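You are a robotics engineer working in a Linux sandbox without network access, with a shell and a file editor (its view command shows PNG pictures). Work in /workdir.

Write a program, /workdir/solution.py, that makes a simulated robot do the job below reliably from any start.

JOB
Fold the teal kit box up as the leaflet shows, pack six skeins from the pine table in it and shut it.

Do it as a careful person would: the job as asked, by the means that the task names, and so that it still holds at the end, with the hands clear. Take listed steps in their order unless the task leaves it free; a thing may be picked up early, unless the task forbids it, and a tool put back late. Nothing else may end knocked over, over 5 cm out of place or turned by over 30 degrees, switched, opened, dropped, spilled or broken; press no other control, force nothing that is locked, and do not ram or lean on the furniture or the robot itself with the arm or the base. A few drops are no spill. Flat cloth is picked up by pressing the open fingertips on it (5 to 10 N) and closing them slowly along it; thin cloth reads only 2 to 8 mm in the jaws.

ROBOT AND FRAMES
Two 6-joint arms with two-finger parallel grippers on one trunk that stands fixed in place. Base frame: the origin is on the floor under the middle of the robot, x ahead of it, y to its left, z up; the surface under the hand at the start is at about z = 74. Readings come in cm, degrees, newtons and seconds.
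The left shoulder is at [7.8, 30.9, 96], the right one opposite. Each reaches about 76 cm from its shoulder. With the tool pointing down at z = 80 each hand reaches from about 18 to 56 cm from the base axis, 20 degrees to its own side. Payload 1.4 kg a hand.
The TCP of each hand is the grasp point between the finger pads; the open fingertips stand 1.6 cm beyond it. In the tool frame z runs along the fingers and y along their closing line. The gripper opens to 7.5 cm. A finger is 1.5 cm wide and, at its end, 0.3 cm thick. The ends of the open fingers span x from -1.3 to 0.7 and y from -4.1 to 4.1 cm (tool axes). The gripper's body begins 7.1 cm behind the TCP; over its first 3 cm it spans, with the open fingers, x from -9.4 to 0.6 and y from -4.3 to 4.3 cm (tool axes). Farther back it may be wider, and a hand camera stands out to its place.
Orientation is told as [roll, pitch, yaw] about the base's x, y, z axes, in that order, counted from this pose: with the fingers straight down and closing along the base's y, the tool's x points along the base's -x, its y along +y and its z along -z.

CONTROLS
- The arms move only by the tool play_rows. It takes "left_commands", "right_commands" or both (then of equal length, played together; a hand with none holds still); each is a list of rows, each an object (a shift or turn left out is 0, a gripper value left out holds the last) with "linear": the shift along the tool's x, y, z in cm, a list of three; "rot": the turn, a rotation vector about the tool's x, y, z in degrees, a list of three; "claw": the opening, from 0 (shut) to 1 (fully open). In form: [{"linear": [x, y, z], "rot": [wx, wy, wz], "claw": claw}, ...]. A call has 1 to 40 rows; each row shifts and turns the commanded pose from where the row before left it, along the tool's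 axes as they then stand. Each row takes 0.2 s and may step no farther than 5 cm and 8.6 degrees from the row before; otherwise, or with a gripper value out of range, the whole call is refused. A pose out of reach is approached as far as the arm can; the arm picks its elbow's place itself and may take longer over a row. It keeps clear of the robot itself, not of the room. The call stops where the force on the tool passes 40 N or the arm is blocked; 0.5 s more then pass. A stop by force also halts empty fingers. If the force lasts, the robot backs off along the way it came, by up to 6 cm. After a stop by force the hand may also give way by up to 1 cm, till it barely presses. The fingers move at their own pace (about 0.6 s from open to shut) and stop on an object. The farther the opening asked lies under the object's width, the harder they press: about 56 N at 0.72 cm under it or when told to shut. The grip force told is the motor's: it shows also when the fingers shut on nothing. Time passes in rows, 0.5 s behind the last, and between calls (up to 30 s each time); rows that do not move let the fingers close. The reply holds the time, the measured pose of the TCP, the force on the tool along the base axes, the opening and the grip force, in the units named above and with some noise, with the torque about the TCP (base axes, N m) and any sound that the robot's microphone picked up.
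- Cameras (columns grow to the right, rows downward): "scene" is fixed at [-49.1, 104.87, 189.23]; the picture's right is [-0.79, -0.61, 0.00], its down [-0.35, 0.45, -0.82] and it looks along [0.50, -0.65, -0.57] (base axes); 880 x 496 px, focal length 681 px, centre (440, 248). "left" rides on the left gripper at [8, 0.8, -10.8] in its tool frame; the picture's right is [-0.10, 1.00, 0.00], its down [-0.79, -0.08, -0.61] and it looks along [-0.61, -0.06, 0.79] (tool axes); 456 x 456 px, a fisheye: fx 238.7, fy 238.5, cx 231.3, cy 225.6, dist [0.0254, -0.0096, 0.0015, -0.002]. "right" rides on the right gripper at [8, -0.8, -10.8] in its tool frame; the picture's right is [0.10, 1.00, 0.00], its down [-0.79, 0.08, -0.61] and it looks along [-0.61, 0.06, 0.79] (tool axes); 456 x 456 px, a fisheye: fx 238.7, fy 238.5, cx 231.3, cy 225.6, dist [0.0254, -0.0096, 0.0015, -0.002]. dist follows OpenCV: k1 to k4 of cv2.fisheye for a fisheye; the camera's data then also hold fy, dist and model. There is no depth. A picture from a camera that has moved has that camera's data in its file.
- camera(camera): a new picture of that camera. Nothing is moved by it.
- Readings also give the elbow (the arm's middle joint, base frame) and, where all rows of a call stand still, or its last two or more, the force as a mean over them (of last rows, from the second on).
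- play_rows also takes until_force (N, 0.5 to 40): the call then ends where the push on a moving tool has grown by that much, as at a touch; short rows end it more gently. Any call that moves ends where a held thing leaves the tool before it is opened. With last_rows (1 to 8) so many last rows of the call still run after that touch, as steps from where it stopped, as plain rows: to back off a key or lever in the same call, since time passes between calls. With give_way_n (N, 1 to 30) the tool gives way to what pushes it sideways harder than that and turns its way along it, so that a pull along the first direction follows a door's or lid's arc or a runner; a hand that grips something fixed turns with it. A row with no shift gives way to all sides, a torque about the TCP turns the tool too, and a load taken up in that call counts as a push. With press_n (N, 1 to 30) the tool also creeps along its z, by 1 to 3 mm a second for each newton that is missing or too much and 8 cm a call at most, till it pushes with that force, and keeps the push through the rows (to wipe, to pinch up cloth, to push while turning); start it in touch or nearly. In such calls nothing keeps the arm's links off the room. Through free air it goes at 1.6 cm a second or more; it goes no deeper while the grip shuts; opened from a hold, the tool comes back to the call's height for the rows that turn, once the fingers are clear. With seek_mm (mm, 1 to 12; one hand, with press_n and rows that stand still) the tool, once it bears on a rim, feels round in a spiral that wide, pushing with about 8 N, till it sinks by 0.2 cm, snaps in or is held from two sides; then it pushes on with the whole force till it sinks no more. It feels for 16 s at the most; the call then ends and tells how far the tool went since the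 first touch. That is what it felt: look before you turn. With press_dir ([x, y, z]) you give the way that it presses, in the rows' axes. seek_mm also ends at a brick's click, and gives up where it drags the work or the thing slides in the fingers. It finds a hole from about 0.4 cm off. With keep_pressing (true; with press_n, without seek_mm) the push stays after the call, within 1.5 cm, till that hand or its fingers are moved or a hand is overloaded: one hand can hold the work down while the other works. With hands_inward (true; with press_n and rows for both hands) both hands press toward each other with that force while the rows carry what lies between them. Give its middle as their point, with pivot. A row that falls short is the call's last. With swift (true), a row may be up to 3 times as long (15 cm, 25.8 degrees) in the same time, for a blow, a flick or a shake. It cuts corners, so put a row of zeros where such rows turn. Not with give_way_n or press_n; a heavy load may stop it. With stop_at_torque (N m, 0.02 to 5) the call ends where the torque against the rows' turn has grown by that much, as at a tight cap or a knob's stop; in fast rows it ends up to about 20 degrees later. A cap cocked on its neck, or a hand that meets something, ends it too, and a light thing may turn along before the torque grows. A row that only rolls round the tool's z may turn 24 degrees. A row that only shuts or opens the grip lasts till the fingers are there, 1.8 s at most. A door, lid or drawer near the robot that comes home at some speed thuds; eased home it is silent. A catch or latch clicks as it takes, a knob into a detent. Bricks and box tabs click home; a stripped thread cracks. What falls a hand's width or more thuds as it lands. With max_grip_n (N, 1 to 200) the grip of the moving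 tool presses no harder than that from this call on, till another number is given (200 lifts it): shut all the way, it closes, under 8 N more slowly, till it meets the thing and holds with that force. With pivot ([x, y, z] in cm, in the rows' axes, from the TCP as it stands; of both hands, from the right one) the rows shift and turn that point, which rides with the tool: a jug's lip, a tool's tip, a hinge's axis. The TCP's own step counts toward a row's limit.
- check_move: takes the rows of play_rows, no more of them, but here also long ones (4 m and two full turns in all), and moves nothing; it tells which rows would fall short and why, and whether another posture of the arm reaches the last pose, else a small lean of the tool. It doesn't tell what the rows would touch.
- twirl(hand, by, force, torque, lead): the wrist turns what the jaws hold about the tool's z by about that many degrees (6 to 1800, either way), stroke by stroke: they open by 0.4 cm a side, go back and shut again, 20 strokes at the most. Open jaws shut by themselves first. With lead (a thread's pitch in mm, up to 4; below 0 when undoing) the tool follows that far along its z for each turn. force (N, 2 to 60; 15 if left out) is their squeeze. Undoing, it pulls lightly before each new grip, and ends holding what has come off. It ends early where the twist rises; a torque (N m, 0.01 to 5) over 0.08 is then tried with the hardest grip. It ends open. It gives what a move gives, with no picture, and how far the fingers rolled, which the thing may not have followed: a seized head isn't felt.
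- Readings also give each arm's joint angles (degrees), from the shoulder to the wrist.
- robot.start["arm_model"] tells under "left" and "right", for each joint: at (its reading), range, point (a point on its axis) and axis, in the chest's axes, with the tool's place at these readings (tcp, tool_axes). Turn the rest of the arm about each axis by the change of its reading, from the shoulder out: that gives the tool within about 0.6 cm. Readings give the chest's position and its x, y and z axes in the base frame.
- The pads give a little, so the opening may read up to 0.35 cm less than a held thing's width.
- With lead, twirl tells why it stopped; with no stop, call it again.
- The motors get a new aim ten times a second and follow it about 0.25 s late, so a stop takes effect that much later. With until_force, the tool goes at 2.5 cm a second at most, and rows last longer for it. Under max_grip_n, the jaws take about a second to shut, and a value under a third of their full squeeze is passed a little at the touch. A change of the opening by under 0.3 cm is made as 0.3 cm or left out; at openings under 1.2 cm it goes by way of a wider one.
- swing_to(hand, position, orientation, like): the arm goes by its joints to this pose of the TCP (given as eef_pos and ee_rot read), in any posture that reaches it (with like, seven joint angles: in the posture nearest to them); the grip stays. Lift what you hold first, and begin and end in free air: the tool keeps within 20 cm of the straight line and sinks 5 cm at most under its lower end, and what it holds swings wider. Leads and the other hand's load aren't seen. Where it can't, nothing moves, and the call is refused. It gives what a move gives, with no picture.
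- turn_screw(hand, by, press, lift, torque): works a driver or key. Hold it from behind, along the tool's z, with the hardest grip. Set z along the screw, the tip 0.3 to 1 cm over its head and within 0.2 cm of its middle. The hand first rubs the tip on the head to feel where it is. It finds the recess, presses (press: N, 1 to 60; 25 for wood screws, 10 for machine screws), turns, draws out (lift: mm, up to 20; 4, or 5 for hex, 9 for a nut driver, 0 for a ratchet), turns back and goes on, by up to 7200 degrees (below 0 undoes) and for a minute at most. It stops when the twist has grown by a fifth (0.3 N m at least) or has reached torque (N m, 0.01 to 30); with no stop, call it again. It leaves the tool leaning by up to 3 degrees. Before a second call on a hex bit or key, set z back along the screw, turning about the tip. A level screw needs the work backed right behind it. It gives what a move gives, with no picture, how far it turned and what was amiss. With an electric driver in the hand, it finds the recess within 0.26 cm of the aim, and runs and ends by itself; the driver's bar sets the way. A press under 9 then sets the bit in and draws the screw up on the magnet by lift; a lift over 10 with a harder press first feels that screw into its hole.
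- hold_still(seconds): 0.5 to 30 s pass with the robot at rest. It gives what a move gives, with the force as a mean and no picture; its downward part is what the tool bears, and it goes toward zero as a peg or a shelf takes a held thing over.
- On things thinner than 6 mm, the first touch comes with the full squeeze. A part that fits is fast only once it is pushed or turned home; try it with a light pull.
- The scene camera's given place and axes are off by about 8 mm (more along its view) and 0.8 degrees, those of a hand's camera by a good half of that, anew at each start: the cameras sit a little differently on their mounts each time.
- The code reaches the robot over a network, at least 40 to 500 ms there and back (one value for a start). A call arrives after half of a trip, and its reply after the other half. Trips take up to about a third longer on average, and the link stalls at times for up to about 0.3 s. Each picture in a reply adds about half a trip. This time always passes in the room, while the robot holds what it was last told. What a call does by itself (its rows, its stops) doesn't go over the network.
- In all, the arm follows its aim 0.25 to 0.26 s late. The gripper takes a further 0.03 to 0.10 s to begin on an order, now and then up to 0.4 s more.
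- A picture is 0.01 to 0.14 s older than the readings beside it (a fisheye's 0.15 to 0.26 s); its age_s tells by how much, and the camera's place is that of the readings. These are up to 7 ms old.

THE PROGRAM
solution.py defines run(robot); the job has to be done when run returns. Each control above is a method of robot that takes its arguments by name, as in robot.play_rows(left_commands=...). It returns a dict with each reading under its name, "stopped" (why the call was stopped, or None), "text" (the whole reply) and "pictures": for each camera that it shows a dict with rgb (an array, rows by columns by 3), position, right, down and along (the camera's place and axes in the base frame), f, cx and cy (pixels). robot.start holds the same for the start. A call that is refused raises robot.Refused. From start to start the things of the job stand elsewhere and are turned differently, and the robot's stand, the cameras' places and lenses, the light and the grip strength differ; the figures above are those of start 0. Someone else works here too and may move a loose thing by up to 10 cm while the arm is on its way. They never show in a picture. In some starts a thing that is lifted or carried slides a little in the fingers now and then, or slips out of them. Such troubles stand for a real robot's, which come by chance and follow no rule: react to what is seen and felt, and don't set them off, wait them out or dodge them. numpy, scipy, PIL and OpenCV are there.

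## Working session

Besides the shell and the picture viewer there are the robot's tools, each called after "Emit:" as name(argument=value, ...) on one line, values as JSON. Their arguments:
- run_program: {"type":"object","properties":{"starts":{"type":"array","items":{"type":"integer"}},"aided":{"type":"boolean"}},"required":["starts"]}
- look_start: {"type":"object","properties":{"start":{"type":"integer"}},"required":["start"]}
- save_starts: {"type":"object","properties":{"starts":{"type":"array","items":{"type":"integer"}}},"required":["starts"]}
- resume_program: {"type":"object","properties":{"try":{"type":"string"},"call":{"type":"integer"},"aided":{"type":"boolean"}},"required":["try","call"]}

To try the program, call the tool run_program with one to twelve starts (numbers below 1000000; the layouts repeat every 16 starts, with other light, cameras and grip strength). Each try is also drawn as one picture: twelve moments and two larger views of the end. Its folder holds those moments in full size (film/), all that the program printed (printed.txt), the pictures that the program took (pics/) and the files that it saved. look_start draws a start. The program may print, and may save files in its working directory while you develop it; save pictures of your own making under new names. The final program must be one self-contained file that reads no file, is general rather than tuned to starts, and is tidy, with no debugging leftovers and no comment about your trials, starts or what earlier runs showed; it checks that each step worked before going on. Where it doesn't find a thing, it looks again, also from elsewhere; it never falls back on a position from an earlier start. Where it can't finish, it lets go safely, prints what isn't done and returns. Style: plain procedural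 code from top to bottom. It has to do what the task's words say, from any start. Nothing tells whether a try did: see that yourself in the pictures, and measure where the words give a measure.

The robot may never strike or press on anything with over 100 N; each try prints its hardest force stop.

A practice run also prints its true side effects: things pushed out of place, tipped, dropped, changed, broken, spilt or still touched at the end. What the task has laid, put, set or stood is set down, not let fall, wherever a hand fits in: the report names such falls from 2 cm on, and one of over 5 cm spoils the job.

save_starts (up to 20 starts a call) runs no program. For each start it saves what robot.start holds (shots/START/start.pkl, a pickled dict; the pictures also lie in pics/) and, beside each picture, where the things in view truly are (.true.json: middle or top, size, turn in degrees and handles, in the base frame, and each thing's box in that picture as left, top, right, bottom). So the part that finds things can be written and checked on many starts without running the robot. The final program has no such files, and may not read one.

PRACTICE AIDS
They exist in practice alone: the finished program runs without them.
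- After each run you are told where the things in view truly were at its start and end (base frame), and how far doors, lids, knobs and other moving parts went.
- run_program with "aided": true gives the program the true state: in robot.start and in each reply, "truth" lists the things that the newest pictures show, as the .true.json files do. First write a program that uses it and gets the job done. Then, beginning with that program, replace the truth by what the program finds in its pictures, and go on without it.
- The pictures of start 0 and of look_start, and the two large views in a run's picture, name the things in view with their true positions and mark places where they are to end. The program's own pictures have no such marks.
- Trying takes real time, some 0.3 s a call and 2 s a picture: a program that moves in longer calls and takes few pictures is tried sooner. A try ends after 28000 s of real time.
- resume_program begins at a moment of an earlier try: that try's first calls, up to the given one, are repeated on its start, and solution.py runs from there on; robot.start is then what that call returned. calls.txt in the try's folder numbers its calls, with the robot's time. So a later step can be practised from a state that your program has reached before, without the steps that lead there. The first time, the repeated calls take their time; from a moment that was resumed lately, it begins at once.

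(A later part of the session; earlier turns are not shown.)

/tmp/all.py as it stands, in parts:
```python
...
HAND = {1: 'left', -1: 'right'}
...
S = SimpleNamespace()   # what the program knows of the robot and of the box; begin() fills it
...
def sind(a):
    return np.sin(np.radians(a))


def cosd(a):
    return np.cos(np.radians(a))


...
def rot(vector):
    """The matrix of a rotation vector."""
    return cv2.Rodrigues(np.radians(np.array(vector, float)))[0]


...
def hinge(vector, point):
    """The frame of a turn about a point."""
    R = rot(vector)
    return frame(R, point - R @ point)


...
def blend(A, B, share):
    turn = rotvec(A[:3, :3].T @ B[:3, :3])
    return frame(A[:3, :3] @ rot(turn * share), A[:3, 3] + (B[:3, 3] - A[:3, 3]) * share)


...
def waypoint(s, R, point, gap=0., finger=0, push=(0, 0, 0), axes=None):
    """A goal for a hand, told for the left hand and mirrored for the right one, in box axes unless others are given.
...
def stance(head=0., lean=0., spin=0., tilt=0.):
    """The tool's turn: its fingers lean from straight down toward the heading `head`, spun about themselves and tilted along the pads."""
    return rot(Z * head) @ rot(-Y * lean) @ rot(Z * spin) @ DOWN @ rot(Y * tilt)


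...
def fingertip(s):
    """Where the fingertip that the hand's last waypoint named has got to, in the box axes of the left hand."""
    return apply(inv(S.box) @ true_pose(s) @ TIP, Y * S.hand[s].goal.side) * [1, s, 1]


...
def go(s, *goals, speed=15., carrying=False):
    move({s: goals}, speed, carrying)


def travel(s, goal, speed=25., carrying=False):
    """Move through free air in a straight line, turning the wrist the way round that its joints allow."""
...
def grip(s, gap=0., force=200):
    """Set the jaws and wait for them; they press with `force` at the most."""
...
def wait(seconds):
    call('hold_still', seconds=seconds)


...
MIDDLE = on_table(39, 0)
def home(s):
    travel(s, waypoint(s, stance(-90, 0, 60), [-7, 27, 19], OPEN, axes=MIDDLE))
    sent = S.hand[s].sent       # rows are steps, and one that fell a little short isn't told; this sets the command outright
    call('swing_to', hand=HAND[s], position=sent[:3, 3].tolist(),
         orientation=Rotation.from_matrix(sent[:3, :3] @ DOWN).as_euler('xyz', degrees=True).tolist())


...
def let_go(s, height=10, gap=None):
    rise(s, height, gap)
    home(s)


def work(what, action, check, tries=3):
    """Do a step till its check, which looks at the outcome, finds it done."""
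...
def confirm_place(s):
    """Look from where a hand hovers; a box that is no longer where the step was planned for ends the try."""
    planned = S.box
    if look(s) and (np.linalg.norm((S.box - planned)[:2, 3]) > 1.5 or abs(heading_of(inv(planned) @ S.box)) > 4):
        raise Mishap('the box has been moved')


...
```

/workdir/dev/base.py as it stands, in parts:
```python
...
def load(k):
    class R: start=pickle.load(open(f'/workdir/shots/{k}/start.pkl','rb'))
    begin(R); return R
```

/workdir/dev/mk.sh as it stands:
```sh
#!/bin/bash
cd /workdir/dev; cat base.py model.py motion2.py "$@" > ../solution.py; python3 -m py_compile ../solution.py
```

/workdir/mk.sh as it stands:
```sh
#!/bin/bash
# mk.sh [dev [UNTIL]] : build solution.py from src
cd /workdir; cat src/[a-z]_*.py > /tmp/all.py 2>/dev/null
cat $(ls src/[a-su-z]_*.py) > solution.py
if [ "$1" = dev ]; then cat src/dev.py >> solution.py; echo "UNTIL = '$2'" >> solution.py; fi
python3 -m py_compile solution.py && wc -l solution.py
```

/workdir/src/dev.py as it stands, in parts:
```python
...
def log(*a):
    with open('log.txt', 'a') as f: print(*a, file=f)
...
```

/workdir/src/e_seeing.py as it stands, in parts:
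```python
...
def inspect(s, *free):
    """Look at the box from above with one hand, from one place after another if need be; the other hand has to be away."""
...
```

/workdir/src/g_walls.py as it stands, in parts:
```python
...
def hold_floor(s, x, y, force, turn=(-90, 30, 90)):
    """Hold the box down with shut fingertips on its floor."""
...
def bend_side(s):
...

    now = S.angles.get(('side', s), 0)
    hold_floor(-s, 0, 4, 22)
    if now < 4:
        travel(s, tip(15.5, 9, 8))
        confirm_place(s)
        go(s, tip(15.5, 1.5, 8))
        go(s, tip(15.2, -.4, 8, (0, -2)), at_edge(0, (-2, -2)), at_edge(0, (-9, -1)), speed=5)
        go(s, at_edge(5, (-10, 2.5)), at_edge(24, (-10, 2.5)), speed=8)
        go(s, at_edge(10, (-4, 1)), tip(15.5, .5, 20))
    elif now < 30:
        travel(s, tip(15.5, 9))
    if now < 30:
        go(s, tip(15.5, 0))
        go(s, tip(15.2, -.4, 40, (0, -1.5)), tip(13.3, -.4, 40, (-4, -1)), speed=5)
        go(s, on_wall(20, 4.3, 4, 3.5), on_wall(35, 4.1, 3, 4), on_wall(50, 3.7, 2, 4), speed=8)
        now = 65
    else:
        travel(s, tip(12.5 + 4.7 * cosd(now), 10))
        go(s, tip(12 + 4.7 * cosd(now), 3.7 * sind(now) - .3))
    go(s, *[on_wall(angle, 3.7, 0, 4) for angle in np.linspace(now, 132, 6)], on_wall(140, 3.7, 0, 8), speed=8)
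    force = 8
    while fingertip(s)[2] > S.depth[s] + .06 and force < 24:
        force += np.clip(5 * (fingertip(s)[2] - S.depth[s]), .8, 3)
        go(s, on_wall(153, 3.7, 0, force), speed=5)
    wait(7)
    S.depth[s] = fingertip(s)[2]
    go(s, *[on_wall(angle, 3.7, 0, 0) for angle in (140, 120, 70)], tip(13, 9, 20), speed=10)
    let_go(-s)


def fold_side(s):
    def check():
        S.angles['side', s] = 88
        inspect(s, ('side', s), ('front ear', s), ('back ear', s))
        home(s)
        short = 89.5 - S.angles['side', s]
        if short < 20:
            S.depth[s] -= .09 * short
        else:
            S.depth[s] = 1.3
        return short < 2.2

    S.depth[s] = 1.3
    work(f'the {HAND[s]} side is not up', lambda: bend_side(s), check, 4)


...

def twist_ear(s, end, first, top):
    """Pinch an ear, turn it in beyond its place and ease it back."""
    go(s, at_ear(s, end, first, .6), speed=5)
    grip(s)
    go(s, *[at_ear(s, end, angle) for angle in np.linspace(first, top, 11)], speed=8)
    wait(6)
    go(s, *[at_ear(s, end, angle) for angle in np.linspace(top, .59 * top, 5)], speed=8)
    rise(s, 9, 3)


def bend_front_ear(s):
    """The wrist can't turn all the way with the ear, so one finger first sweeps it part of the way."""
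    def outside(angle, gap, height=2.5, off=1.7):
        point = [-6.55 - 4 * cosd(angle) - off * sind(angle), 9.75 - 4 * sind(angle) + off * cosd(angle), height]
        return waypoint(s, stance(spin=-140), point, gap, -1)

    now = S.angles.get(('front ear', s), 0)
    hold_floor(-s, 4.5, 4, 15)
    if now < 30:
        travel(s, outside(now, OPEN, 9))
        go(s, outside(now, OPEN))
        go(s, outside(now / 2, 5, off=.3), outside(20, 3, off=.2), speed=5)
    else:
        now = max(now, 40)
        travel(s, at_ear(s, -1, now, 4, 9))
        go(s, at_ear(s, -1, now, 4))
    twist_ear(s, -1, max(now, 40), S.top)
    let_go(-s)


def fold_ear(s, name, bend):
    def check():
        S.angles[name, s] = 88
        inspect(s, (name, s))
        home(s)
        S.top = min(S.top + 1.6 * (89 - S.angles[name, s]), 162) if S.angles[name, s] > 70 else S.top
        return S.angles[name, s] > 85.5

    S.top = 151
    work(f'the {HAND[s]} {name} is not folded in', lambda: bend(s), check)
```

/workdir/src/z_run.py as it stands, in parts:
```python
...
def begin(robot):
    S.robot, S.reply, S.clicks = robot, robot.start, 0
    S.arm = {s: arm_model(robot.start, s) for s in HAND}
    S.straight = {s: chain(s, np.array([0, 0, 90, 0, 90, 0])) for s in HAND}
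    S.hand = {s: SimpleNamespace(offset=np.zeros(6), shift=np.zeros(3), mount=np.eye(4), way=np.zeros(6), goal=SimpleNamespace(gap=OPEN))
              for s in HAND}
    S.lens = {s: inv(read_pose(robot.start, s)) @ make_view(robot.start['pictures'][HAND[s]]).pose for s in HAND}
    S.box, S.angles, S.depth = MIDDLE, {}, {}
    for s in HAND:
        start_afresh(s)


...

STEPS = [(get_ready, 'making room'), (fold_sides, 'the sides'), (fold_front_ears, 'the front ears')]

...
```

```bash
cd /workdir; tail -n 75 runs/062_start0/log.txt | cut -c1-200; cat dev/show.py dev/base.py
```

```text
132 travel:563<slide:905 L 0.82,9.73,10.10 e-0.2,0.0,0.1 F0,0,-0 o5.0 | 
   LOOK#26 L confirm_place:895<slide True 45.8,-8.2,22.3 true 45.7,-8.2,74.2,23.0,0.0 fit 135/0.79/0.12
134 slide:907<work L 0.92,9.76,2.55 e-0.1,0.1,0.2 F-0,0,1 o5.0 | 
135 slide:908<work L 0.87,9.86,2.21 e-0.1,0.2,-0.2 F0,0,1 o0.8 | box 45.7,-8.1,74.2,23.0,0.0 sL=93
136 grip:582<slide:909 L 0.89,9.87,2.21 e-0.1,0.2,-0.2 F0,0,1 o0.2 | box 45.7,-8.1,74.1,23.0,0.0 sL=91
137 slide:910<work L 0.74,14.80,2.30 e-0.1,0.1,-0.1 F-0,0,2 o0.2 | box 40.1,-3.9,74.3,1.0,1.0 sL=90
138 rise:597<let_go:763 L 0.88,9.79,10.05 e-0.1,0.1,0.1 F-0,0,2 o3.0 | box 40.1,-3.9,74.2,1.0,0.0 
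139 travel:563<home:605 L -8.31,31.18,19.02 e-0.3,0.2,0.0 F0,-1,3 o7.5 | 
141 travel:563<inspect:723 L -0.03,8.18,18.14 e-0.0,0.2,0.1 F-0,-0,1 o7.5 | 
   LOOK#27 L inspect:724<check True 39.9,-3.9,0.5 true 40.1,-3.9,74.2,1.0,0.0 fit 162/0.77/0.14
143 travel:563<home:605 L -7.75,31.00,19.10 e-0.1,0.0,0.1 F-0,-0,0 o7.5 | 
145 travel:563<hold_floor:933 L -0.05,3.91,11.01 e-0.1,-0.1,0.0 F0,0,0 o3.0 | 
   LOOK#28 L confirm_place:895<hold_floor True 39.8,-3.9,0.5 true 40.1,-3.9,74.2,1.0,0.0 fit 100/0.73/0.12
147 hold_floor:935<bend_side L -0.08,3.90,4.21 e-0.1,-0.1,0.2 F0,-1,-1 o0.0 | 
148 hold_floor:936<bend_side L -0.41,4.52,-0.19 e-0.4,0.5,-0.1 F-1,0,-21 o0.0 | box 40.1,-3.9,74.1,1.0,0.0 
149 travel:563<bend_side:954 R 0.11,15.51,8.82 e0.1,0.0,-0.2 F-0,-0,1 o7.5 | 
   LOOK#29 R confirm_place:895<bend_side True 39.8,-4.0,0.6 true 40.1,-3.9,74.1,1.0,0.0 fit 129/0.84/0.12
151 bend_side:956<work R 0.01,15.61,1.36 e0.0,0.1,-0.1 F-0,-0,1 o7.5 | 
152 bend_side:957<work R -0.41,14.01,-0.25 e-0.4,-0.0,0.2 F0,-9,-1 o7.5 | 
153 bend_side:958<work R -0.44,13.62,1.65 e-0.4,-0.0,0.2 F1,-10,2 o7.5 | sR=25
154 bend_side:959<work R -0.28,15.85,0.41 e-0.3,0.3,-0.1 F0,-0,0 o7.5 | sR=9
155 bend_side:963<work R -0.02,15.70,-0.02 e-0.0,0.2,-0.0 F0,-1,-1 o7.5 | 
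156 bend_side:964<work R -0.03,13.57,-0.14 e-0.0,0.3,0.3 F-0,-6,-4 o7.5 | sR=12
157 bend_side:965<work R -0.04,12.00,2.56 e-0.0,-0.0,0.0 F-0,-4,1 o7.5 | sR=50
158 bend_side:970<work R -0.02,7.01,2.21 e-0.0,0.2,0.1 F-0,-6,-7 o7.5 | sR=138 beR=-6 feR=-6
159 bend_side:974<work R -0.02,6.83,1.93 e0.0,0.5,0.5 F0,-7,-12 o7.5 | sR=143 beR=-17 feR=-17
160 bend_side:974<work R -0.05,6.70,1.73 e-0.0,0.3,0.3 F0,-8,-14 o7.5 | sR=147 beR=-28 feR=-28
161 bend_side:974<work R -0.03,6.63,1.57 e0.0,0.3,0.2 F-0,-9,-15 o7.5 | sR=150 beR=-39 feR=-39
162 bend_side:974<work R -0.05,6.41,1.13 e-0.0,0.0,-0.3 F-0,-8,-15 o7.5 | sR=159 feR=-70 beR=-70
163 wait:590<bend_side:975 L -0.32,4.66,-0.19 e-0.4,0.5,-0.1 F-1,-0,-22 o0.0 R -0.05,6.32,1.08 e-0.0,-0.0,-0.3 F-0,-8,-14 o7.5 | sR=160 feR=-76 beR=-76
164 bend_side:977<work R 0.05,13.04,9.06 e0.0,0.0,0.1 F-0,0,0 o7.5 | sR=95 feR=-43
165 rise:597<let_go:763 L -0.05,3.90,10.08 e-0.1,-0.2,0.1 F-0,0,-0 o0.0 | box 40.1,-3.9,74.2,1.0,0.0 beR=-43
166 travel:563<home:605 L -7.74,30.76,19.13 e-0.3,-0.3,0.1 F0,1,-0 o7.5 | 
168 travel:563<inspect:723 R -0.15,8.03,18.17 e-0.1,0.0,0.2 F-0,0,1 o7.5 | 
   LOOK#30 R inspect:724<check True 40.0,-4.0,0.6 true 40.1,-3.9,74.2,1.0,0.0 sR=92.9(95.1) feR=-42.5(-42.8) beR=-41.0(-42.9) fit 199/0.88/0.13
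170 travel:563<home:605 R -8.35,22.84,18.93 e-0.1,-0.1,-0.1 F-0,0,1 o7.5 | 
MARK fold_sides call 171 time 315.7 | sL=90 feL=-43 beL=-43 sR=95 beR=-43 feR=-43
172 travel:563<hold_floor:933 R 4.26,3.99,11.16 e-0.2,-0.0,0.2 F-0,1,1 o0.0 | 
   LOOK#31 R confirm_place:895<hold_floor True 39.9,-4.0,0.5 true 40.1,-3.9,74.2,1.0,0.0 fit 117/0.69/0.11
174 hold_floor:935<bend_front_ear R 4.28,3.97,3.89 e-0.2,-0.0,-0.1 F-0,1,1 o0.0 | 
175 hold_floor:936<bend_front_ear R 4.01,4.40,-0.29 e-0.5,0.4,-0.2 F-0,0,-13 o0.0 | box 40.1,-3.9,74.1,1.0,0.0 
176 travel:563<bend_front_ear:1023 L -8.42,13.70,8.94 e-0.1,0.0,-0.0 F-0,-0,1 o7.5 | 
177 bend_front_ear:1024<work L -8.73,13.79,2.76 e-0.4,0.1,0.2 F1,1,-3 o7.5 | feL=-37 sL=85
178 bend_front_ear:1025<work L -10.25,8.81,2.57 e0.1,0.2,0.1 F-0,-0,-0 o4.2 | feL=17 sL=90
179 twist_ear:1006<bend_front_ear L -9.14,7.77,2.44 e-0.1,0.1,-0.1 F0,-0,-1 o1.9 | feL=28
180 grip:582<twist_ear:1007 L -9.10,7.57,2.43 e-0.1,-0.1,-0.1 F0,0,-0 o0.2 | feL=40 sR=94
181 twist_ear:1008<bend_front_ear L -3.77,8.15,2.40 e-0.0,-0.0,-0.1 F0,0,-0 o0.2 | feL=150
182 wait:590<twist_ear:1009 L -3.76,8.17,2.38 e-0.0,-0.0,-0.1 F0,0,-0 o0.2 R 3.99,4.35,-0.29 e-0.5,0.3,-0.2 F-0,-0,-13 o0.0 | 
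183 twist_ear:1010<bend_front_ear L -6.70,6.47,2.37 e-0.1,-0.1,-0.1 F0,0,2 o0.2 | feL=89
184 rise:597<twist_ear:1011 L -6.68,6.53,8.74 e-0.1,-0.0,-0.3 F0,-0,2 o3.0 | 
185 rise:597<let_go:763 R 4.45,3.81,9.96 e-0.0,-0.2,-0.0 F-0,1,0 o0.0 | box 40.1,-3.9,74.2,1.0,0.0 
186 travel:563<home:605 R -8.34,23.17,19.00 e-0.2,0.3,-0.0 F0,-0,2 o7.5 | 
188 travel:563<inspect:723 L -0.21,8.13,18.21 e-0.3,0.1,0.2 F-0,-0,1 o7.5 | 
   LOOK#32 L inspect:724<check True 39.9,-3.9,0.7 true 40.1,-3.9,74.2,1.0,0.0 feL=91.6(88.9) fit 185/0.84/0.14
190 travel:563<home:605 L -7.56,31.09,19.16 e-0.1,0.1,0.2 F0,0,0 o7.5 | 
192 travel:563<hold_floor:933 L 4.18,3.97,11.10 e-0.3,-0.0,0.1 F-0,1,2 o0.0 | 
   LOOK#33 L confirm_place:895<hold_floor True 39.9,-4.0,0.9 true 40.1,-3.9,74.2,1.0,0.0 fit 125/0.86/0.12
194 hold_floor:935<bend_front_ear L 4.52,3.95,4.19 e0.0,-0.1,0.2 F-0,-0,-0 o0.0 | 
195 hold_floor:936<bend_front_ear L 4.08,4.44,-0.07 e-0.4,0.4,0.0 F-1,-0,-14 o0.0 | box 40.1,-3.9,74.1,1.0,0.0 
196 travel:563<bend_front_ear:1023 R -8.53,13.83,8.96 e-0.2,0.1,-0.0 F0,-0,1 o7.5 | 
197 bend_front_ear:1024<work R -8.58,13.96,2.51 e-0.2,0.2,-0.0 F0,-0,1 o7.5 | feR=-39 sR=90
198 bend_front_ear:1025<work R -10.55,8.89,2.37 e-0.2,0.3,-0.1 F-1,-0,1 o3.0 | feR=17 sR=94
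199 twist_ear:1006<bend_front_ear R -9.33,7.86,2.42 e-0.3,0.2,-0.1 F0,0,-1 o0.6 | feR=32 sR=91
200 grip:582<twist_ear:1007 R -9.11,7.57,2.49 e-0.1,-0.1,-0.0 F0,0,-0 o0.2 | feR=40 sR=90
201 twist_ear:1008<bend_front_ear R -3.88,8.12,2.40 e-0.1,-0.1,-0.1 F0,0,2 o0.2 | feR=151 sR=89
202 wait:590<twist_ear:1009 L 4.03,4.33,-0.07 e-0.5,0.3,0.0 F-1,-0,-15 o0.0 R -3.86,8.12,2.37 e-0.1,-0.1,-0.1 F0,0,2 o0.2 | 
203 twist_ear:1010<bend_front_ear R -6.66,6.44,2.38 e-0.1,-0.1,-0.1 F0,0,1 o0.2 | feR=90
204 rise:597<twist_ear:1011 R -6.70,6.35,9.11 e-0.1,-0.2,0.1 F0,0,-1 o3.0 | 
205 rise:597<let_go:763 L 4.30,3.96,9.93 e-0.2,-0.0,-0.1 F-0,1,-1 o0.0 | box 40.1,-4.0,74.2,1.0,0.0 
206 travel:563<home:605 L -7.66,31.39,18.99 e-0.2,0.3,-0.0 F0,-0,3 o7.5 | 
208 travel:563<inspect:723 R -0.46,8.31,18.04 e-0.3,0.3,0.0 F-0,-0,3 o7.5 | 
   LOOK#34 R inspect:724<check True 39.8,-4.0,0.7 true 40.1,-4.0,74.2,1.0,0.0 feR=93.0(89.0) fit 133/0.64/0.14
210 travel:563<home:605 R -8.37,22.75,19.10 e-0.3,-0.1,0.1 F0,0,1 o7.5 | 
MARK fold_front_ears call 211 time 409.1 | sL=90 feL=89 beL=-43 sR=89 beR=-43 feR=90
FINISHED
# show.py RUN "idx list" [cols] [scale] [overlay 0/1] -> tmp/v.png
exec(open('/workdir/dev/base.py').read())
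run=glob.glob(f'/workdir/runs/{sys.argv[1]}*')[0]
shots=pickle.load(open(run+'/shots.pkl','rb')); idx=eval(sys.argv[2]); cols=int(sys.argv[3]) if len(sys.argv)>3 else 3
sc=float(sys.argv[4]) if len(sys.argv)>4 else 1; ov=len(sys.argv)>5 and sys.argv[5]!='0'
ims=[]
for i in idx:
    d=shots[i]; im=cv2.resize(np.ascontiguousarray(d['pic']['rgb']),None,fx=sc,fy=sc,interpolation=cv2.INTER_CUBIC)
    if ov:
        v=make_view(d['pic']); box=d.get('after',d['box']); e=expected_edges(v,inv(box)@d['camera'],d['ang'] if sys.argv[5]=='2' else d.get('angles_after',d['angles']))
        for p in e.uv: cv2.circle(im,tuple(np.rint((p+.5)*sc-.5).astype(int)),1,(255,255,0),-1)
    cv2.putText(im,f"{i%len(shots)} {d['at'][:30]}",(3,14),0,.45,(255,255,255),1); ims.append(im)
while len(ims)%cols: ims.append(ims[0]*0)
cv2.imwrite('/workdir/tmp/v.png',np.vstack([np.hstack(ims[k:k+cols]) for k in range(0,len(ims),cols)])[...,::-1])
import pickle,sys,glob
import numpy as np
np.set_printoptions(precision=2,suppress=True,linewidth=200)
exec(open('/workdir/solution.py').read().split('# ================================================================== DEV')[0])
def load(k):
    class R: start=pickle.load(open(f'/workdir/shots/{k}/start.pkl','rb'))
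    begin(R); return R
```

```bash
cd /workdir; python3 - <<'EOF'
import re
p='src/g_walls.py'; t=open(p).read()
t=t.replace("""        go(s, at_edge(5, (-10, 2.5)), at_edge(24, (-10, 2.5)), speed=8)
""","""        low = fingertip(s)[2]
        go(s, at_edge(5, (-10, 2.5)), at_edge(24, (-10, 2.5)), speed=8)
        for angle in (27, 30):
            if fingertip(s)[2] < low + 1.8:
                go(s, at_edge(angle, (-10, 2.5)), speed=5)
""")
t=t.replace("""    while fingertip(s)[2] > S.depth[s] + .06 and force < 24:
        force += np.clip(5 * (fingertip(s)[2] - S.depth[s]), .8, 3)
""","""    while fingertip(s)[2] > 1.35 and force < 20:
        force += np.clip(5 * (fingertip(s)[2] - 1.3), .8, 3)
""").replace("    S.depth[s] = fingertip(s)[2]\n","")
a=t.index("        short = 89.5"); b=t.index("    work(f'the {HAND[s]} side is not up'")
t=t[:a]+"        return S.angles['side', s] > 84\n\n"+t[b:]
t=t.replace("def twist_ear(s, end, first, top):","def twist_ear(s, end, first):").replace("np.linspace(first, top, 11)","np.linspace(first, 151, 11)").replace("np.linspace(top, .59 * top, 5)","np.linspace(151, 89, 5)")
t=t.replace("twist_ear(s, -1, max(now, 40), S.top)","twist_ear(s, -1, max(now, 40))")
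t=t.replace("        S.top = min(S.top + 1.6 * (89 - S.angles[name, s]), 162) if S.angles[name, s] > 70 else S.top\n","").replace("    S.top = 151\n","")
open(p,'w').write(t)
p='src/z_run.py'; t=open(p).read()
t=t.replace("S.box, S.angles, S.depth = MIDDLE, {}, {}","S.box, S.angles = MIDDLE, {}")
t=t.replace("(fold_front_ears, 'the front ears')]","(fold_front_ears, 'the front ears'),\n         (start_front, 'the front wall'), (lock_front, 'the inner wall')]")
open(p,'w').write(t)
EOF
cat > src/h_front.py <<'EOF'


# ------------------------------------------------------------------ the front wall

def tip_box(s, end, top, goal):
    """Take the box by a side wall and tip it over its front (-1) or back (1) crease, so that the table folds that wall."""
    grasp, tilt = ([1, 9.8, 1.9], 20) if end < 0 else ([2.5, 9.75, 2.2], -38)

    def at_wall(back, gap, tipped=0., box=None):
        axes = (S.box if box is None else box) @ hinge(Y * end * tipped, X * end * 6.9)
        point = grasp + back * np.array([sind(tilt), 0, cosd(tilt)])
        return waypoint(s, stance(tilt=tilt), point, gap, 0, rot(-Y * end * tipped) @ -Z * min(tipped / 3, 5.5), axes)

    above = waypoint(s, stance(tilt=tilt), [grasp[0], 9.8, 10], 4)
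    travel(s, above)
    confirm_place(s)
    go(s, at_wall(4, 4), at_wall(0, 4))
    go(s, at_wall(0, .6), speed=5)
    grip(s)
    route = [at_wall(0, 0, tipped, blend(S.box, goal, min(1, tipped / 40))) for tipped in np.linspace(0, top, 9)]
    go(s, *route, speed=8)
    wait(5)
    go(s, *route[::-1], speed=8)
    grip(s, 4)
    go(s, at_wall(4, 4), above)
    home(s)


def start_front():
    def check():
        S.angles['front'] = 21
        inspect(1, 'front')
        home(1)
        return S.angles['front'] > 14

    work('the front wall could not be started', lambda: tip_box(1, -1, 45, S.box), check)


def at_front(x, z, gap, finger, push=(0, 0), tilt=-10):
    """A waypoint for the right hand with its jaws across the front wall; finger 1 is the inner one."""
    return waypoint(-1, stance(0, 0, -90, tilt), [x, 5.5, z], gap, finger, (push[0], 0, push[1]))


def lift_front():
    """Raise the front wall, with the rim and the inner wall still in line with it, by the edge of the inner wall."""
    def at_edge(angle, *push):
        z = 9.85 * sind(angle) - 1.7
        return at_front(-6.9 - 9.85 * cosd(angle), z, 3, -1, push, np.interp(z, [2, 6], [0, -10]))

    now = S.angles['front']
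    travel(-1, at_front(-17.4, 9, 3, -1))
    confirm_place(-1)
    go(-1, at_front(-17.4, 9.85 * sind(now) - 1.7, 3, -1, tilt=0))
    go(-1, at_edge(now, 0, 0), at_edge(now + 2, 3, 2), speed=5)
    go(-1, *[at_edge(angle, 3, np.interp(angle, [35, 80], [3, 0])) for angle in np.linspace(now + 8, 92, 9)], speed=8)
    wait(4)
    go(-1, at_edge(70, 0, 0), at_front(-14.3, 7, 3, -1))


def roll_front():
    """Push the front wall upright, roll the inner wall over it with one finger and squeeze the two together."""
    def rolling(angle, onward, inward, gap):
        push = onward * cosd(angle) - inward * sind(angle), -onward * sind(angle) - inward * cosd(angle)
        return at_front(-6.9 + 3.9 * sind(angle) - .3 * cosd(angle), 4.83 + 3.9 * cosd(angle) + .1 * sind(angle), gap, 1, push)

    go(-1, at_front(-14.3, 10, 3, -1), at_front(-14.3, 10, 0, 1), at_front(-14.3, 10, 0, 1), at_front(-14.3, 6.1, 0, 1))
    go(-1, at_front(-12.4, 6.6, 0, 1), at_front(-10, 8.1, 0, 1, (1.5, 0)), rolling(0, 2.5, 0, 0), speed=8)
    for step in ((20, 6, 2, 0), (45, 6, 2, 2), (70, 6, 1, 4.3), (90, 6, 0, 4.6)):
        go(-1, rolling(*step), speed=6)
    for x, z, gap, down in ((-7.3, 3.6, 4.1, 6), (-7.3, 2.6, 3.8, 6), (-7.25, 1.6, 3.4, 4), (-7.25, 1.3, 2.5, 2)):
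        go(-1, at_front(x, z, gap, -1, (0, -down)), speed=6)
    go(-1, at_front(-7.1, 1.3, 1.2, -1), speed=3)
    grip(-1)
    wait(2)


def press_tabs():
    """With the two walls in the jaws, ease the tabs over the floor to their slots and press them in."""
    def at_wall(z, up=0., gap=0.):
        return at_front(-6.55, z, gap, 0, (0, up))

    go(-1, at_wall(2.2, 4), speed=3)
    wait(1)
    go(-1, at_wall(2, -5), at_wall(2, -20), speed=3)
    grip(-1, 0, 15)
    go(-1, at_wall(1.8, -20), speed=3)
    wait(1)
    go(-1, at_wall(1.8), at_wall(1.8, 0, 3), speed=3)
    wait(1)
    let_go(-1)


def lock_front():
    def fold():
        hold_floor(1, 5, 4.4, 24, (-125, 28, 98))
        lift_front()
        roll_front()
        press_tabs()
        let_go(1)

    def check():
        S.angles.update(front=89.5, rim=80, inner=99)
        inspect(-1, 'front')
        home(-1)
        return S.angles['front'] > 85

    work('the inner wall is not locked', fold, check, 1)
EOF
./mk.sh dev
```

```text
1319 solution.py
```

Emit:
resume_program(try="062_start0", call=211, aided=true)

```text
start 0: the program ran to its end; ended at 516 s after 50 calls; force stops 0; side effects: none; picture: runs/063_start0/film.png
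truly, at the start (base frame, cm): teal kit box middle [45.6, -8.0, 74.1], turned -67.0 degrees; skein middle [35.0, -28.5, 75.3], turned -88.0 degrees; teal kit box inside top [45.8, -8.0, 74.3], turned -67.0 degrees; skein middle [45.0, 17.9, 75.3], turned 171.0 degrees; skein middle [42.3, -30.1, 75.3], turned -27.0 degrees; skein middle [53.2, 16.0, 75.3], turned -110.0 degrees; skein middle [52.6, -27.5, 75.3], turned 31.0 degrees; skein middle [67.1, 16.0, 75.3], turned -102.0 degrees; leaf pair middle [37.5, 42.2, 79.5], turned 0.0 degrees; leaf pair middle [37.5, 47.4, 79.5], turned 0.0 degrees; leaf pair middle [37.5, 37.0, 79.5], turned 0.0 degrees; leaf pair middle [37.5, 52.6, 79.5], turned 0.0 degrees; leaf stand middle [37.5, 42.2, 75.5], turned -90.0 degrees; leaf pair middle [37.5, 31.8, 79.5], turned 0.0 degrees; white planter middle [49.5, 54.5, 76.7], turned -90.0 degrees; long flipper middle [34.2, -68.0, 74.9], turned -94.0 degrees
truly, at the end (base frame, cm): teal kit box middle [42.0, -3.4, 74.2], turned -88.0 degrees; skein middle [29.7, 20.1, 75.3], turned 171.0 degrees; teal kit box inside top [42.2, -3.3, 74.3], turned -88.0 degrees; skein middle [36.8, 19.9, 75.3], turned -109.0 degrees; skein middle [43.2, 19.9, 75.3], turned -89.0 degrees; skein middle [35.0, -28.5, 75.3], turned -88.0 degrees; skein middle [52.6, -27.5, 75.3], turned 31.0 degrees; skein middle [42.3, -30.1, 75.3], turned -27.0 degrees; leaf pair middle [37.5, 31.8, 79.5], turned 0.0 degrees; leaf pair middle [37.5, 37.0, 79.5], turned 0.0 degrees; leaf pair middle [37.5, 42.2, 79.5], turned 0.0 degrees; teal kit box right front ear middle [35.6, -10.3, 76.5], turned to 88.2 degrees (shut 90.0, open 0.0); teal kit box right side middle [42.3, -13.0, 76.5], turned to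 89.6 degrees (shut 90.0, open 0.0); leaf stand middle [37.5, 42.2, 75.5], turned -90.0 degrees; leaf pair middle [37.5, 47.4, 79.5], turned 0.0 degrees; teal kit box left side middle [41.7, 6.5, 76.5], turned to 85.2 degrees (shut 90.0, open 0.0)
truly, parts that move: teal kit box left side turns from 90 (shut) to 0 (open) degrees: 0 at the start, 0 to 160.1 on the way, 85.2 at the end; teal kit box right front ear turns from 90 (shut) to 0 (open) degrees: -0 at the start, -76.5 to 150.7 on the way, 88.2 at the end; teal kit box inner wall turns from 90 (shut) to 0 (open) degrees: -0 at the start, -0 to 1.5 on the way, 1.4 at the end; teal kit box wall top turns from 90 (shut) to 0 (open) degrees: -0 at the start, -0 to 2.4 on the way, 1.2 at the end; teal kit box front wall turns from 90 (shut) to 0 (open) degrees: -0 at the start, -0 to 36.5 on the way, 14.1 at the end; teal kit box left front ear turns from 90 (shut) to 0 (open) degrees: -0 at the start, -76.4 to 150.6 on the way, 88.1 at the end; teal kit box left back ear turns from 90 (shut) to 0 (open) degrees: 0 at the start, -76.3 to 0 on the way, -42.7 at the end; teal kit box right side turns from 90 (shut) to 0 (open) degrees: 0 at the start, 0 to 160.1 on the way, 89.6 at the end
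GAVE UP GiveUp('the front wall could not be started')
```

```bash
cd /workdir; cat runs/063_start0/log.txt | cut -c1-200
```

```text
resumed /workdir/runs/062_start0/state_fold_front_ears.pkl
   LIMIT L 25,63,38,86,82,21 4.7,10.5
212 travel:568<tip_box:1060 L -7.35,14.45,12.31 e-8.4,4.7,2.3 F0,-0,2 o4.0 | 
   LOOK#0 L confirm_place:900<tip_box True 39.5,-3.8,1.0 true 40.1,-4.0,74.2,1.0,0.0 fit 79/0.54/0.00/0.14
   LIMIT L 27,55,41,86,81,28 7.8,19.2
214 tip_box:1062<work L 2.42,9.18,2.54 e1.4,-0.6,0.6 F-1,0,-0 o4.0 | 
   LIMIT L 27,77,32,86,81,28 1.2,6.6
215 tip_box:1063<work L 2.13,9.31,2.21 e1.1,-0.5,0.3 F-0,-0,-0 o0.6 | 
216 grip:587<tip_box:1064 L 2.09,9.31,2.21 e1.1,-0.5,0.3 F-0,-0,0 o0.2 | box 40.1,-4.2,74.2,1.0,0.0 sL=87
   LIMIT L 27,77,32,86,81,28 1.2,6.6
217 tip_box:1066<work L -3.28,9.49,6.75 e-1.0,-0.1,-0.2 F1,2,-3 o0.2 | box 34.2,-2.8,77.2,1.0,26.0 sL=90 back=-1 front=26
218 wait:595<tip_box:1067 L -4.76,10.68,5.79 e-2.5,1.1,-1.1 F1,1,1 o0.2 | box 34.1,-2.9,77.5,1.0,26.0 sL=91 front=19 feR=88
   LIMIT L 27,77,32,86,81,28 1.2,6.6
219 tip_box:1068<work L 1.58,9.63,1.83 e0.6,-0.2,-0.1 F1,-1,-1 o0.2 | box 41.2,-5.0,75.4,0.0,6.0 sL=86 back=3 front=9
220 grip:587<tip_box:1069 L 1.78,9.49,1.08 e0.8,-0.3,-0.8 F0,-1,-1 o4.0 | box 41.6,-5.2,74.2,0.0,0.0 back=0 front=8
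   LIMIT L 27,74,32,86,81,28 1.5,9.3
221 tip_box:1070<work L -6.86,14.29,11.84 e-8.2,4.7,1.8 F1,-0,3 o4.0 | 
   LIMIT L 25,63,38,86,82,21 4.7,10.5
222 travel:568<home:610 L -6.78,31.10,19.19 e0.2,0.2,0.2 F-0,-0,1 o7.5 | 
224 travel:568<inspect:728 L 0.21,8.18,17.94 e0.1,0.2,-0.1 F-0,-0,1 o7.5 | 
   LOOK#1 L inspect:729<check True 41.3,-5.2,0.3 true 41.6,-5.2,74.2,0.0,0.0 front=7.5(7.9) fit 159/0.76/0.00/0.14
226 travel:568<home:610 L -9.37,32.21,19.07 e-0.2,-0.0,0.1 F0,0,1 o7.5 | 
   LIMIT L 27,75,32,86,82,24 8.0,2.3
228 travel:568<tip_box:1060 L 3.27,9.21,11.34 e2.3,-0.6,1.3 F-1,-1,-5 o4.0 | 
   LOOK#2 L confirm_place:900<tip_box False 41.3,-5.2,0.3 true 41.6,-5.2,74.2,0.0,0.0 fit 89/0.49/0.00/0.13
   LIMIT L 27,69,32,86,81,28 0.5,14.2
230 tip_box:1062<work L -0.20,10.79,1.69 e-1.2,1.0,-0.2 F-1,-0,-0 o4.0 | 
   LIMIT L 28,78,32,86,81,28 1.6,5.7
231 tip_box:1063<work L -0.28,10.70,1.66 e-1.3,0.9,-0.2 F-1,-0,-0 o0.6 | box 41.4,-4.4,74.2,-1.0,0.0 sL=85
232 grip:587<tip_box:1064 L -0.27,10.67,1.69 e-1.3,0.9,-0.2 F-1,-0,-1 o0.2 | box 41.6,-4.3,74.2,0.0,0.0 sL=87
   LIMIT L 28,78,32,86,81,28 1.6,5.7
233 tip_box:1066<work L -3.32,9.86,6.32 e-0.7,0.1,-0.6 F-1,1,-0 o0.2 | box 37.8,-3.6,78.2,0.0,35.0 sL=91 feL=88 front=36 back=-1
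234 wait:595<tip_box:1067 L -4.88,11.12,5.54 e-2.2,1.3,-1.4 F0,0,2 o0.2 | box 37.8,-3.7,78.8,0.0,35.0 front=28 rim=2 inner=2
   LIMIT L 29,76,32,86,83,29 0.9,2.1
235 tip_box:1068<work L -0.92,10.81,1.09 e-1.9,1.0,-0.8 F1,-0,2 o0.2 | box 43.0,-5.1,74.6,0.0,2.0 sL=85 front=14 rim=1
236 grip:587<tip_box:1069 L -0.72,10.58,1.02 e-1.7,0.8,-0.9 F0,0,0 o4.0 | box 42.4,-5.0,74.2,0.0,0.0 sL=86
   LIMIT L 27,75,32,86,81,28 1.4,8.3
237 tip_box:1070<work L 2.35,9.11,10.50 e1.3,-0.7,0.5 F0,1,5 o4.0 | 
   LIMIT L 27,75,32,86,82,24 8.0,2.3
238 travel:568<home:610 L -9.92,32.38,18.80 e-0.8,0.1,-0.2 F1,-0,5 o7.5 | box 41.9,-4.3,74.2,1.0,0.0 
   LIMIT L 39,49,43,86,85,-50 0.3,0.6
240 travel:568<inspect:728 L 0.00,7.79,18.12 e-0.0,-0.2,0.1 F-0,0,2 o7.5 | sL=85
   LOOK#3 L inspect:729<check True 41.7,-4.4,0.9 true 41.9,-4.3,74.2,1.0,0.0 front=12.8(13.3) fit 150/0.75/0.00/0.13
242 travel:568<home:610 L -9.29,31.65,18.82 e-0.1,0.1,-0.2 F0,-0,3 o7.5 | 
   LIMIT L 26,75,32,86,82,23 8.0,2.3
244 travel:568<tip_box:1060 L 3.07,8.78,11.24 e2.1,-1.0,1.2 F-0,-1,-5 o4.0 | 
246 wait:595<look:706 L 3.14,8.74,11.47 e2.1,-1.1,1.5 F-1,-0,-2 o4.0 | 
   LOOK#4 L confirm_place:900<tip_box True 41.9,-4.7,1.3 true 41.9,-4.3,74.2,1.0,0.0 fit 117/0.66/0.00/0.12
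   LIMIT L 27,69,32,86,81,27 0.5,14.3
248 tip_box:1062<work L -0.35,10.67,1.50 e-1.3,0.9,-0.4 F-1,-0,-2 o4.0 | 
   LIMIT L 27,78,32,86,81,28 1.7,5.7
249 tip_box:1063<work L -0.43,10.54,1.37 e-1.4,0.7,-0.5 F-0,-0,-0 o0.6 | box 41.9,-3.9,74.2,0.0,0.0 
250 grip:587<tip_box:1064 L -0.27,10.43,1.44 e-1.3,0.6,-0.5 F-1,-1,-5 o0.2 | box 42.0,-3.9,74.2,1.0,0.0 sL=87 back=-0
   LIMIT L 27,78,32,86,81,28 1.7,5.7
251 tip_box:1066<work L -2.16,9.08,7.66 e0.6,-1.1,0.7 F-1,2,-3 o0.2 | box 37.9,-2.7,78.3,2.0,36.0 sL=90 front=36 back=-1
252 wait:595<tip_box:1067 L -4.90,11.39,5.86 e-2.2,1.2,-1.1 F1,0,1 o0.2 | box 38.2,-3.1,79.4,0.0,36.0 sL=92 front=26
   LIMIT L 28,76,32,86,83,30 1.0,2.0
253 tip_box:1068<work L -0.90,10.78,1.08 e-1.9,1.0,-0.8 F1,-0,1 o0.2 | box 43.9,-4.8,74.9,2.0,4.0 sL=84 front=14
254 grip:587<tip_box:1069 L -0.65,10.59,1.04 e-1.6,0.8,-0.9 F0,-0,-0 o4.0 | box 42.7,-4.2,74.2,1.0,0.0 sL=87 back=-0
   LIMIT L 27,75,32,86,81,28 1.4,8.2
255 tip_box:1070<work L 2.74,9.12,10.84 e1.8,-1.0,0.8 F0,-0,-2 o4.0 | 
   LIMIT L 26,75,32,86,82,23 8.0,2.3
256 travel:568<home:610 L -10.10,31.91,18.37 e-0.9,-0.0,-0.6 F2,-1,8 o7.5 | box 42.0,-3.4,74.2,2.0,0.0 sL=85
   LIMIT L 38,50,42,86,85,-51 0.6,1.3
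258 travel:568<inspect:728 L 0.67,7.43,18.03 e0.5,-0.6,0.0 F0,0,-2 o7.5 | 
   LOOK#5 L inspect:729<check True 41.9,-3.3,1.9 true 42.0,-3.4,74.2,2.0,0.0 front=13.2(14.1) fit 152/0.76/0.00/0.13
260 travel:568<home:610 L -9.01,30.71,19.01 e-0.1,0.0,0.0 F0,-0,2 o7.5 | 
GAVE UP GiveUp('the front wall could not be started')
```

```bash
cd /workdir; cat dev/coll.py; python3 - <<'EOF'
exec(open('/workdir/dev/base.py').read())
load(0)
print(S.arm[1].range, S.arm[-1].range, S.arm[1].point)
for k in glob.glob('runs/06[0-2]*/log.txt'):
    print([l for l in open(k) if 'CAL' in l])
EOF
```

```text
# dev only: sphere model of the arms, clearance logging and a dry robot
def hand_spheres(gap):
    out = []
    for d in (0.15, 1, 2, 3, 4, 5.2, 6.5, 7.5):
        t = np.interp(d, [0, 2, 4, 5.5, 8], [.3, .7, 1.4, 2.6, 2.7]); w = np.interp(d, [0, 2, 4, 6, 7, 8], [1.4, 3, 5, 8.5, 10, 10])
        for x in np.linspace(.7 - t / 2, .7 - w + t / 2, 5):
            out += [(x, s * (gap / 2 + t / 2), 1.6 - d, t / 2, 0) for s in (1, -1)]
    out += [(x, y, -8.4, 1.3, 1) for x in np.linspace(-8.1, -.7, 5) for y in (-3, -1, 1, 3)]
    out += [(-4.4, 0, z, 3., 1) for z in (-11, -13, -15, -17, -19)]
    out += [(x, 0, -11.5, 1.2, 2) for x in (0, 2, 4, 6)] + [(9, 0, -12.2, 2.9, 2)]
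    return np.array(out)
def spheres(h, q, gap):
    T, p, a = fk(S['arm'][h], q, True)
    H = hand_spheres(gap); H[:, :3] = apply(T, H[:, :3])
    w = apply(T, [-4.4, 0, 0]); w = w + T[:3, 2] * ((p[4] - w) @ T[:3, 2])
    c = lambda i: p[i] + a[i] * ((w - p[i]) @ a[i])
    out5 = a[4] * np.sign(a[4] @ (p[4] - w))
    more = [np.r_[w + out5 * d, 3.3, 3] for d in (0, 4, 6.5)] + [np.r_[c(3) + (c(2) - c(3)) * s, 3.8, 4] for s in np.linspace(0, 1, 8)]
    return np.r_[H, more]
PART = ['finger', 'body', 'cam', 'j5', 'forearm']
def clearance(qs, gaps):
    A, B = [spheres(h, qs[h], gaps[h]) for h in HANDS]
    D = np.linalg.norm(A[:, None, :3] - B[None, :, :3], axis=2) - A[:, None, 3] - B[None, :, 3]
    i, j = np.unravel_index(D.argmin(), D.shape)
    out = {'hands': (D.min(), PART[int(A[i, 4])] + '/' + PART[int(B[j, 4])])}
    for h, X in zip(HANDS, (A, B)):
        X = X[X[:, 4] > 0]; z = X[:, 2] - X[:, 3] - TABLE
        out['table' + h[0]] = (z.min(), PART[int(X[z.argmin(), 4])])
    for h, X in zip(HANDS, (A, B)):
        d = np.linalg.norm(np.maximum(np.abs(X[:, :3] - [PLAT[0] - 15, 0, PLAT[1] - 2.5]) - [15, 38, 2.5], 0), axis=1) - X[:, 3]
        out['plat' + h[0]] = (d.min(), PART[int(X[d.argmin(), 4])])
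    return out
PLAT = (15., 90.)
class Dry:
    def __init__(s, start):
        s.start = start; s.r = dict(start); s.arm = {h: arm_of(start, h) for h in HANDS}
        s.T = {h: read_pose(start, h) for h in HANDS}; s.q = {h: joints(start, h) for h in HANDS}
        s.r.update(text='', stopped=None)
    def play_rows(s, **k):
        s.r = dict(s.r)
        for h in HANDS:
            for row in k.get(h + '_commands', []):
                s.T[h] = s.T[h] @ frame(from_rotvec(row.get('rot', [0, 0, 0])), row.get('linear', [0, 0, 0])); s.r[h + '_opening'] = row['claw'] * 7.5
            s.q[h] = ik(s.arm[h], s.T[h], S['q'][h])[0]
            s.r[h + '_eef_pos'] = s.T[h][:3, 3]; s.r[h + '_ee_rot'] = Rot.from_matrix(s.T[h][:3, :3] @ DOWN).as_euler('xyz', degrees=True)
            s.r[h + '_joint angles'] = np.insert(s.q[h], 2, 0)
        return s.r
    def hold_still(s, **k): return s.r
    def camera(s, camera): return dict(s.r, pictures={camera: None})
def panel_points(angles, skip=('floor',)):
    F = panel_frames(angles); out = []
    for n, (par, _, _, poly) in PANELS.items():
        if n in skip: continue
        poly = np.array(poly, np.float32); lo, hi = poly.min(0), poly.max(0)
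        g = np.array([(x, y) for x in np.linspace(lo[0], hi[0], int((hi[0] - lo[0]) / .7) + 2) for y in np.linspace(lo[1], hi[1], int((hi[1] - lo[1]) / .7) + 2)
                      if cv2.pointPolygonTest(poly, (float(x), float(y)), True) > -.05])
        p = apply(F[n], np.c_[g, np.full(len(g), .125)])
        out.append(p[p[:, 2] > .6])
    return np.concatenate(out)
def best_holder(s, track, angles, xr=(-2, 6), yr=(-4, 8), n=1500, seed=0, z=0.):
    """track: list of (q, gap) of the other hand."""
    from scipy.spatial import cKDTree
    h = HAND[s]; o = HAND[-s]; rng = np.random.default_rng(seed)
    O = np.concatenate([spheres(o, q, g) for q, g in track[::max(1, len(track) // 14)]])
    tree = cKDTree(np.concatenate([apply(S['box'], panel_points(a)) for a in angles]))
    arm = S['arm'][h]
    def score(v):
        w = mat(s, [v[0], v[1], z], v[2], v[3], v[4]); q, e = ik(arm, w['T'] @ frame(p=-TIP), None, 25)
        if e > .1: return -9 - e, None
        X = spheres(h, q, 0)
        hands = (np.linalg.norm(X[:, None, :3] - O[None, :, :3], axis=2) - X[:, None, 3] - O[None, :, 3]).min()
        box = (tree.query(X[:, :3])[0] - X[:, 3]).min()
        Y = X[X[:, 4] > 0]; tab = (Y[:, 2] - Y[:, 3] - TABLE).min()
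        lim = np.minimum(q - arm['range'][:, 0], arm['range'][:, 1] - q).min()
        plat = (np.linalg.norm(np.maximum(np.abs(X[:, :3] - [0, 0, 87.5]) - [15, 38, 2.5], 0), axis=1) - X[:, 3]).min()
        return min(hands - 3.5, (box - .5) * 2, tab - 3, (lim - 6) / 3, plat - 4.5) - v[3] * .01, (hands, box, tab, lim, plat)
    lo = np.array([xr[0], yr[0], -180, 0, -180]); hi = np.array([xr[1], yr[1], 180, 38, 180])
    best = (-99, None, None)
    for i in range(n):
        v = rng.uniform(lo, hi) if i < n // 3 else np.clip(best[1] + rng.normal(size=5) * [1, 1, 15, 4, 15] * rng.choice([.3, 1]), lo, hi)
        sc, info = score(v)
        if sc > best[0]: best = (sc, v, info)
    print('holder', s, np.round(best[1], 1), 'hands/box/table/lim/plat', np.round(best[2], 1))
def record(s, fn):
    track = []; old = globals()['command_for']
    def rec(h, w):
        G = old(h, w)
        if h == HAND[s]: track.append((S['q'][h].copy(), w['gap']))
        return G
    globals()['command_for'] = rec
    fn(); globals()['command_for'] = old
    return track
[[-148.  173.]
 [ -88.  118.]
 [  30.  175.]
 [ -88.   88.]
 [   2.  178.]
 [-118.  118.]] [[-148.  173.]
 [ -88.  118.]
 [  30.  175.]
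 [ -88.   88.]
 [   2.  178.]
 [-118.  118.]] [[  6.    30.    91.9 ]
 [  7.79  30.89  95.99]
 [ 10.44  32.22 122.22]
 [ 32.86  43.4  119.21]
 [ 36.43  45.18 111.83]
 [ 32.89  43.46 108.28]]
['   CAL [7, 7] 0.31 39.5,-1.8,-18.9 -0.2,1.0,-1.4,-3.0,1.4,-3.3,-1.9,-0.6,0.1 -0.5,0.1,0.2,-2.7,-2.0,-1.9,-0.9,-0.3,0.1\n']
['   CAL [7, 7] 0.24 45.5,-8.2,22.5 -0.1,0.7,-0.9,-3.3,0.2,-1.4,-1.7,0.0,0.1 0.1,0.6,0.4,-1.8,0.7,-5.6,-0.6,0.3,0.3\n']
['   CAL [7, 7] 0.24 45.4,-8.2,22.6 -0.1,0.7,-0.7,-3.5,0.1,-1.3,-1.6,0.1,0.2 0.1,0.7,0.4,-1.8,0.7,-5.6,-0.6,0.3,0.3\n']
['   CAL [7, 7] 0.37 39.6,-1.8,-19.0 -0.3,1.0,-1.2,-3.1,1.4,-3.4,-1.9,-0.6,0.1 -0.6,0.0,0.4,-2.8,-2.1,-1.9,-0.8,-0.3,0.1\n']
['   CAL [7, 7] 0.28 39.5,-1.7,-19.1 -0.2,0.9,-1.3,-2.9,1.4,-3.5,-1.9,-0.6,0.1 -0.5,0.2,0.3,-2.9,-2.1,-1.7,-0.9,-0.4,0.2\n']
['   CAL [7, 7] 0.24 45.5,-8.2,22.6 -0.1,0.7,-0.7,-3.5,0.2,-1.3,-1.6,0.1,0.1 0.1,0.6,0.6,-2.0,0.7,-5.6,-0.6,0.3,0.4\n']
```

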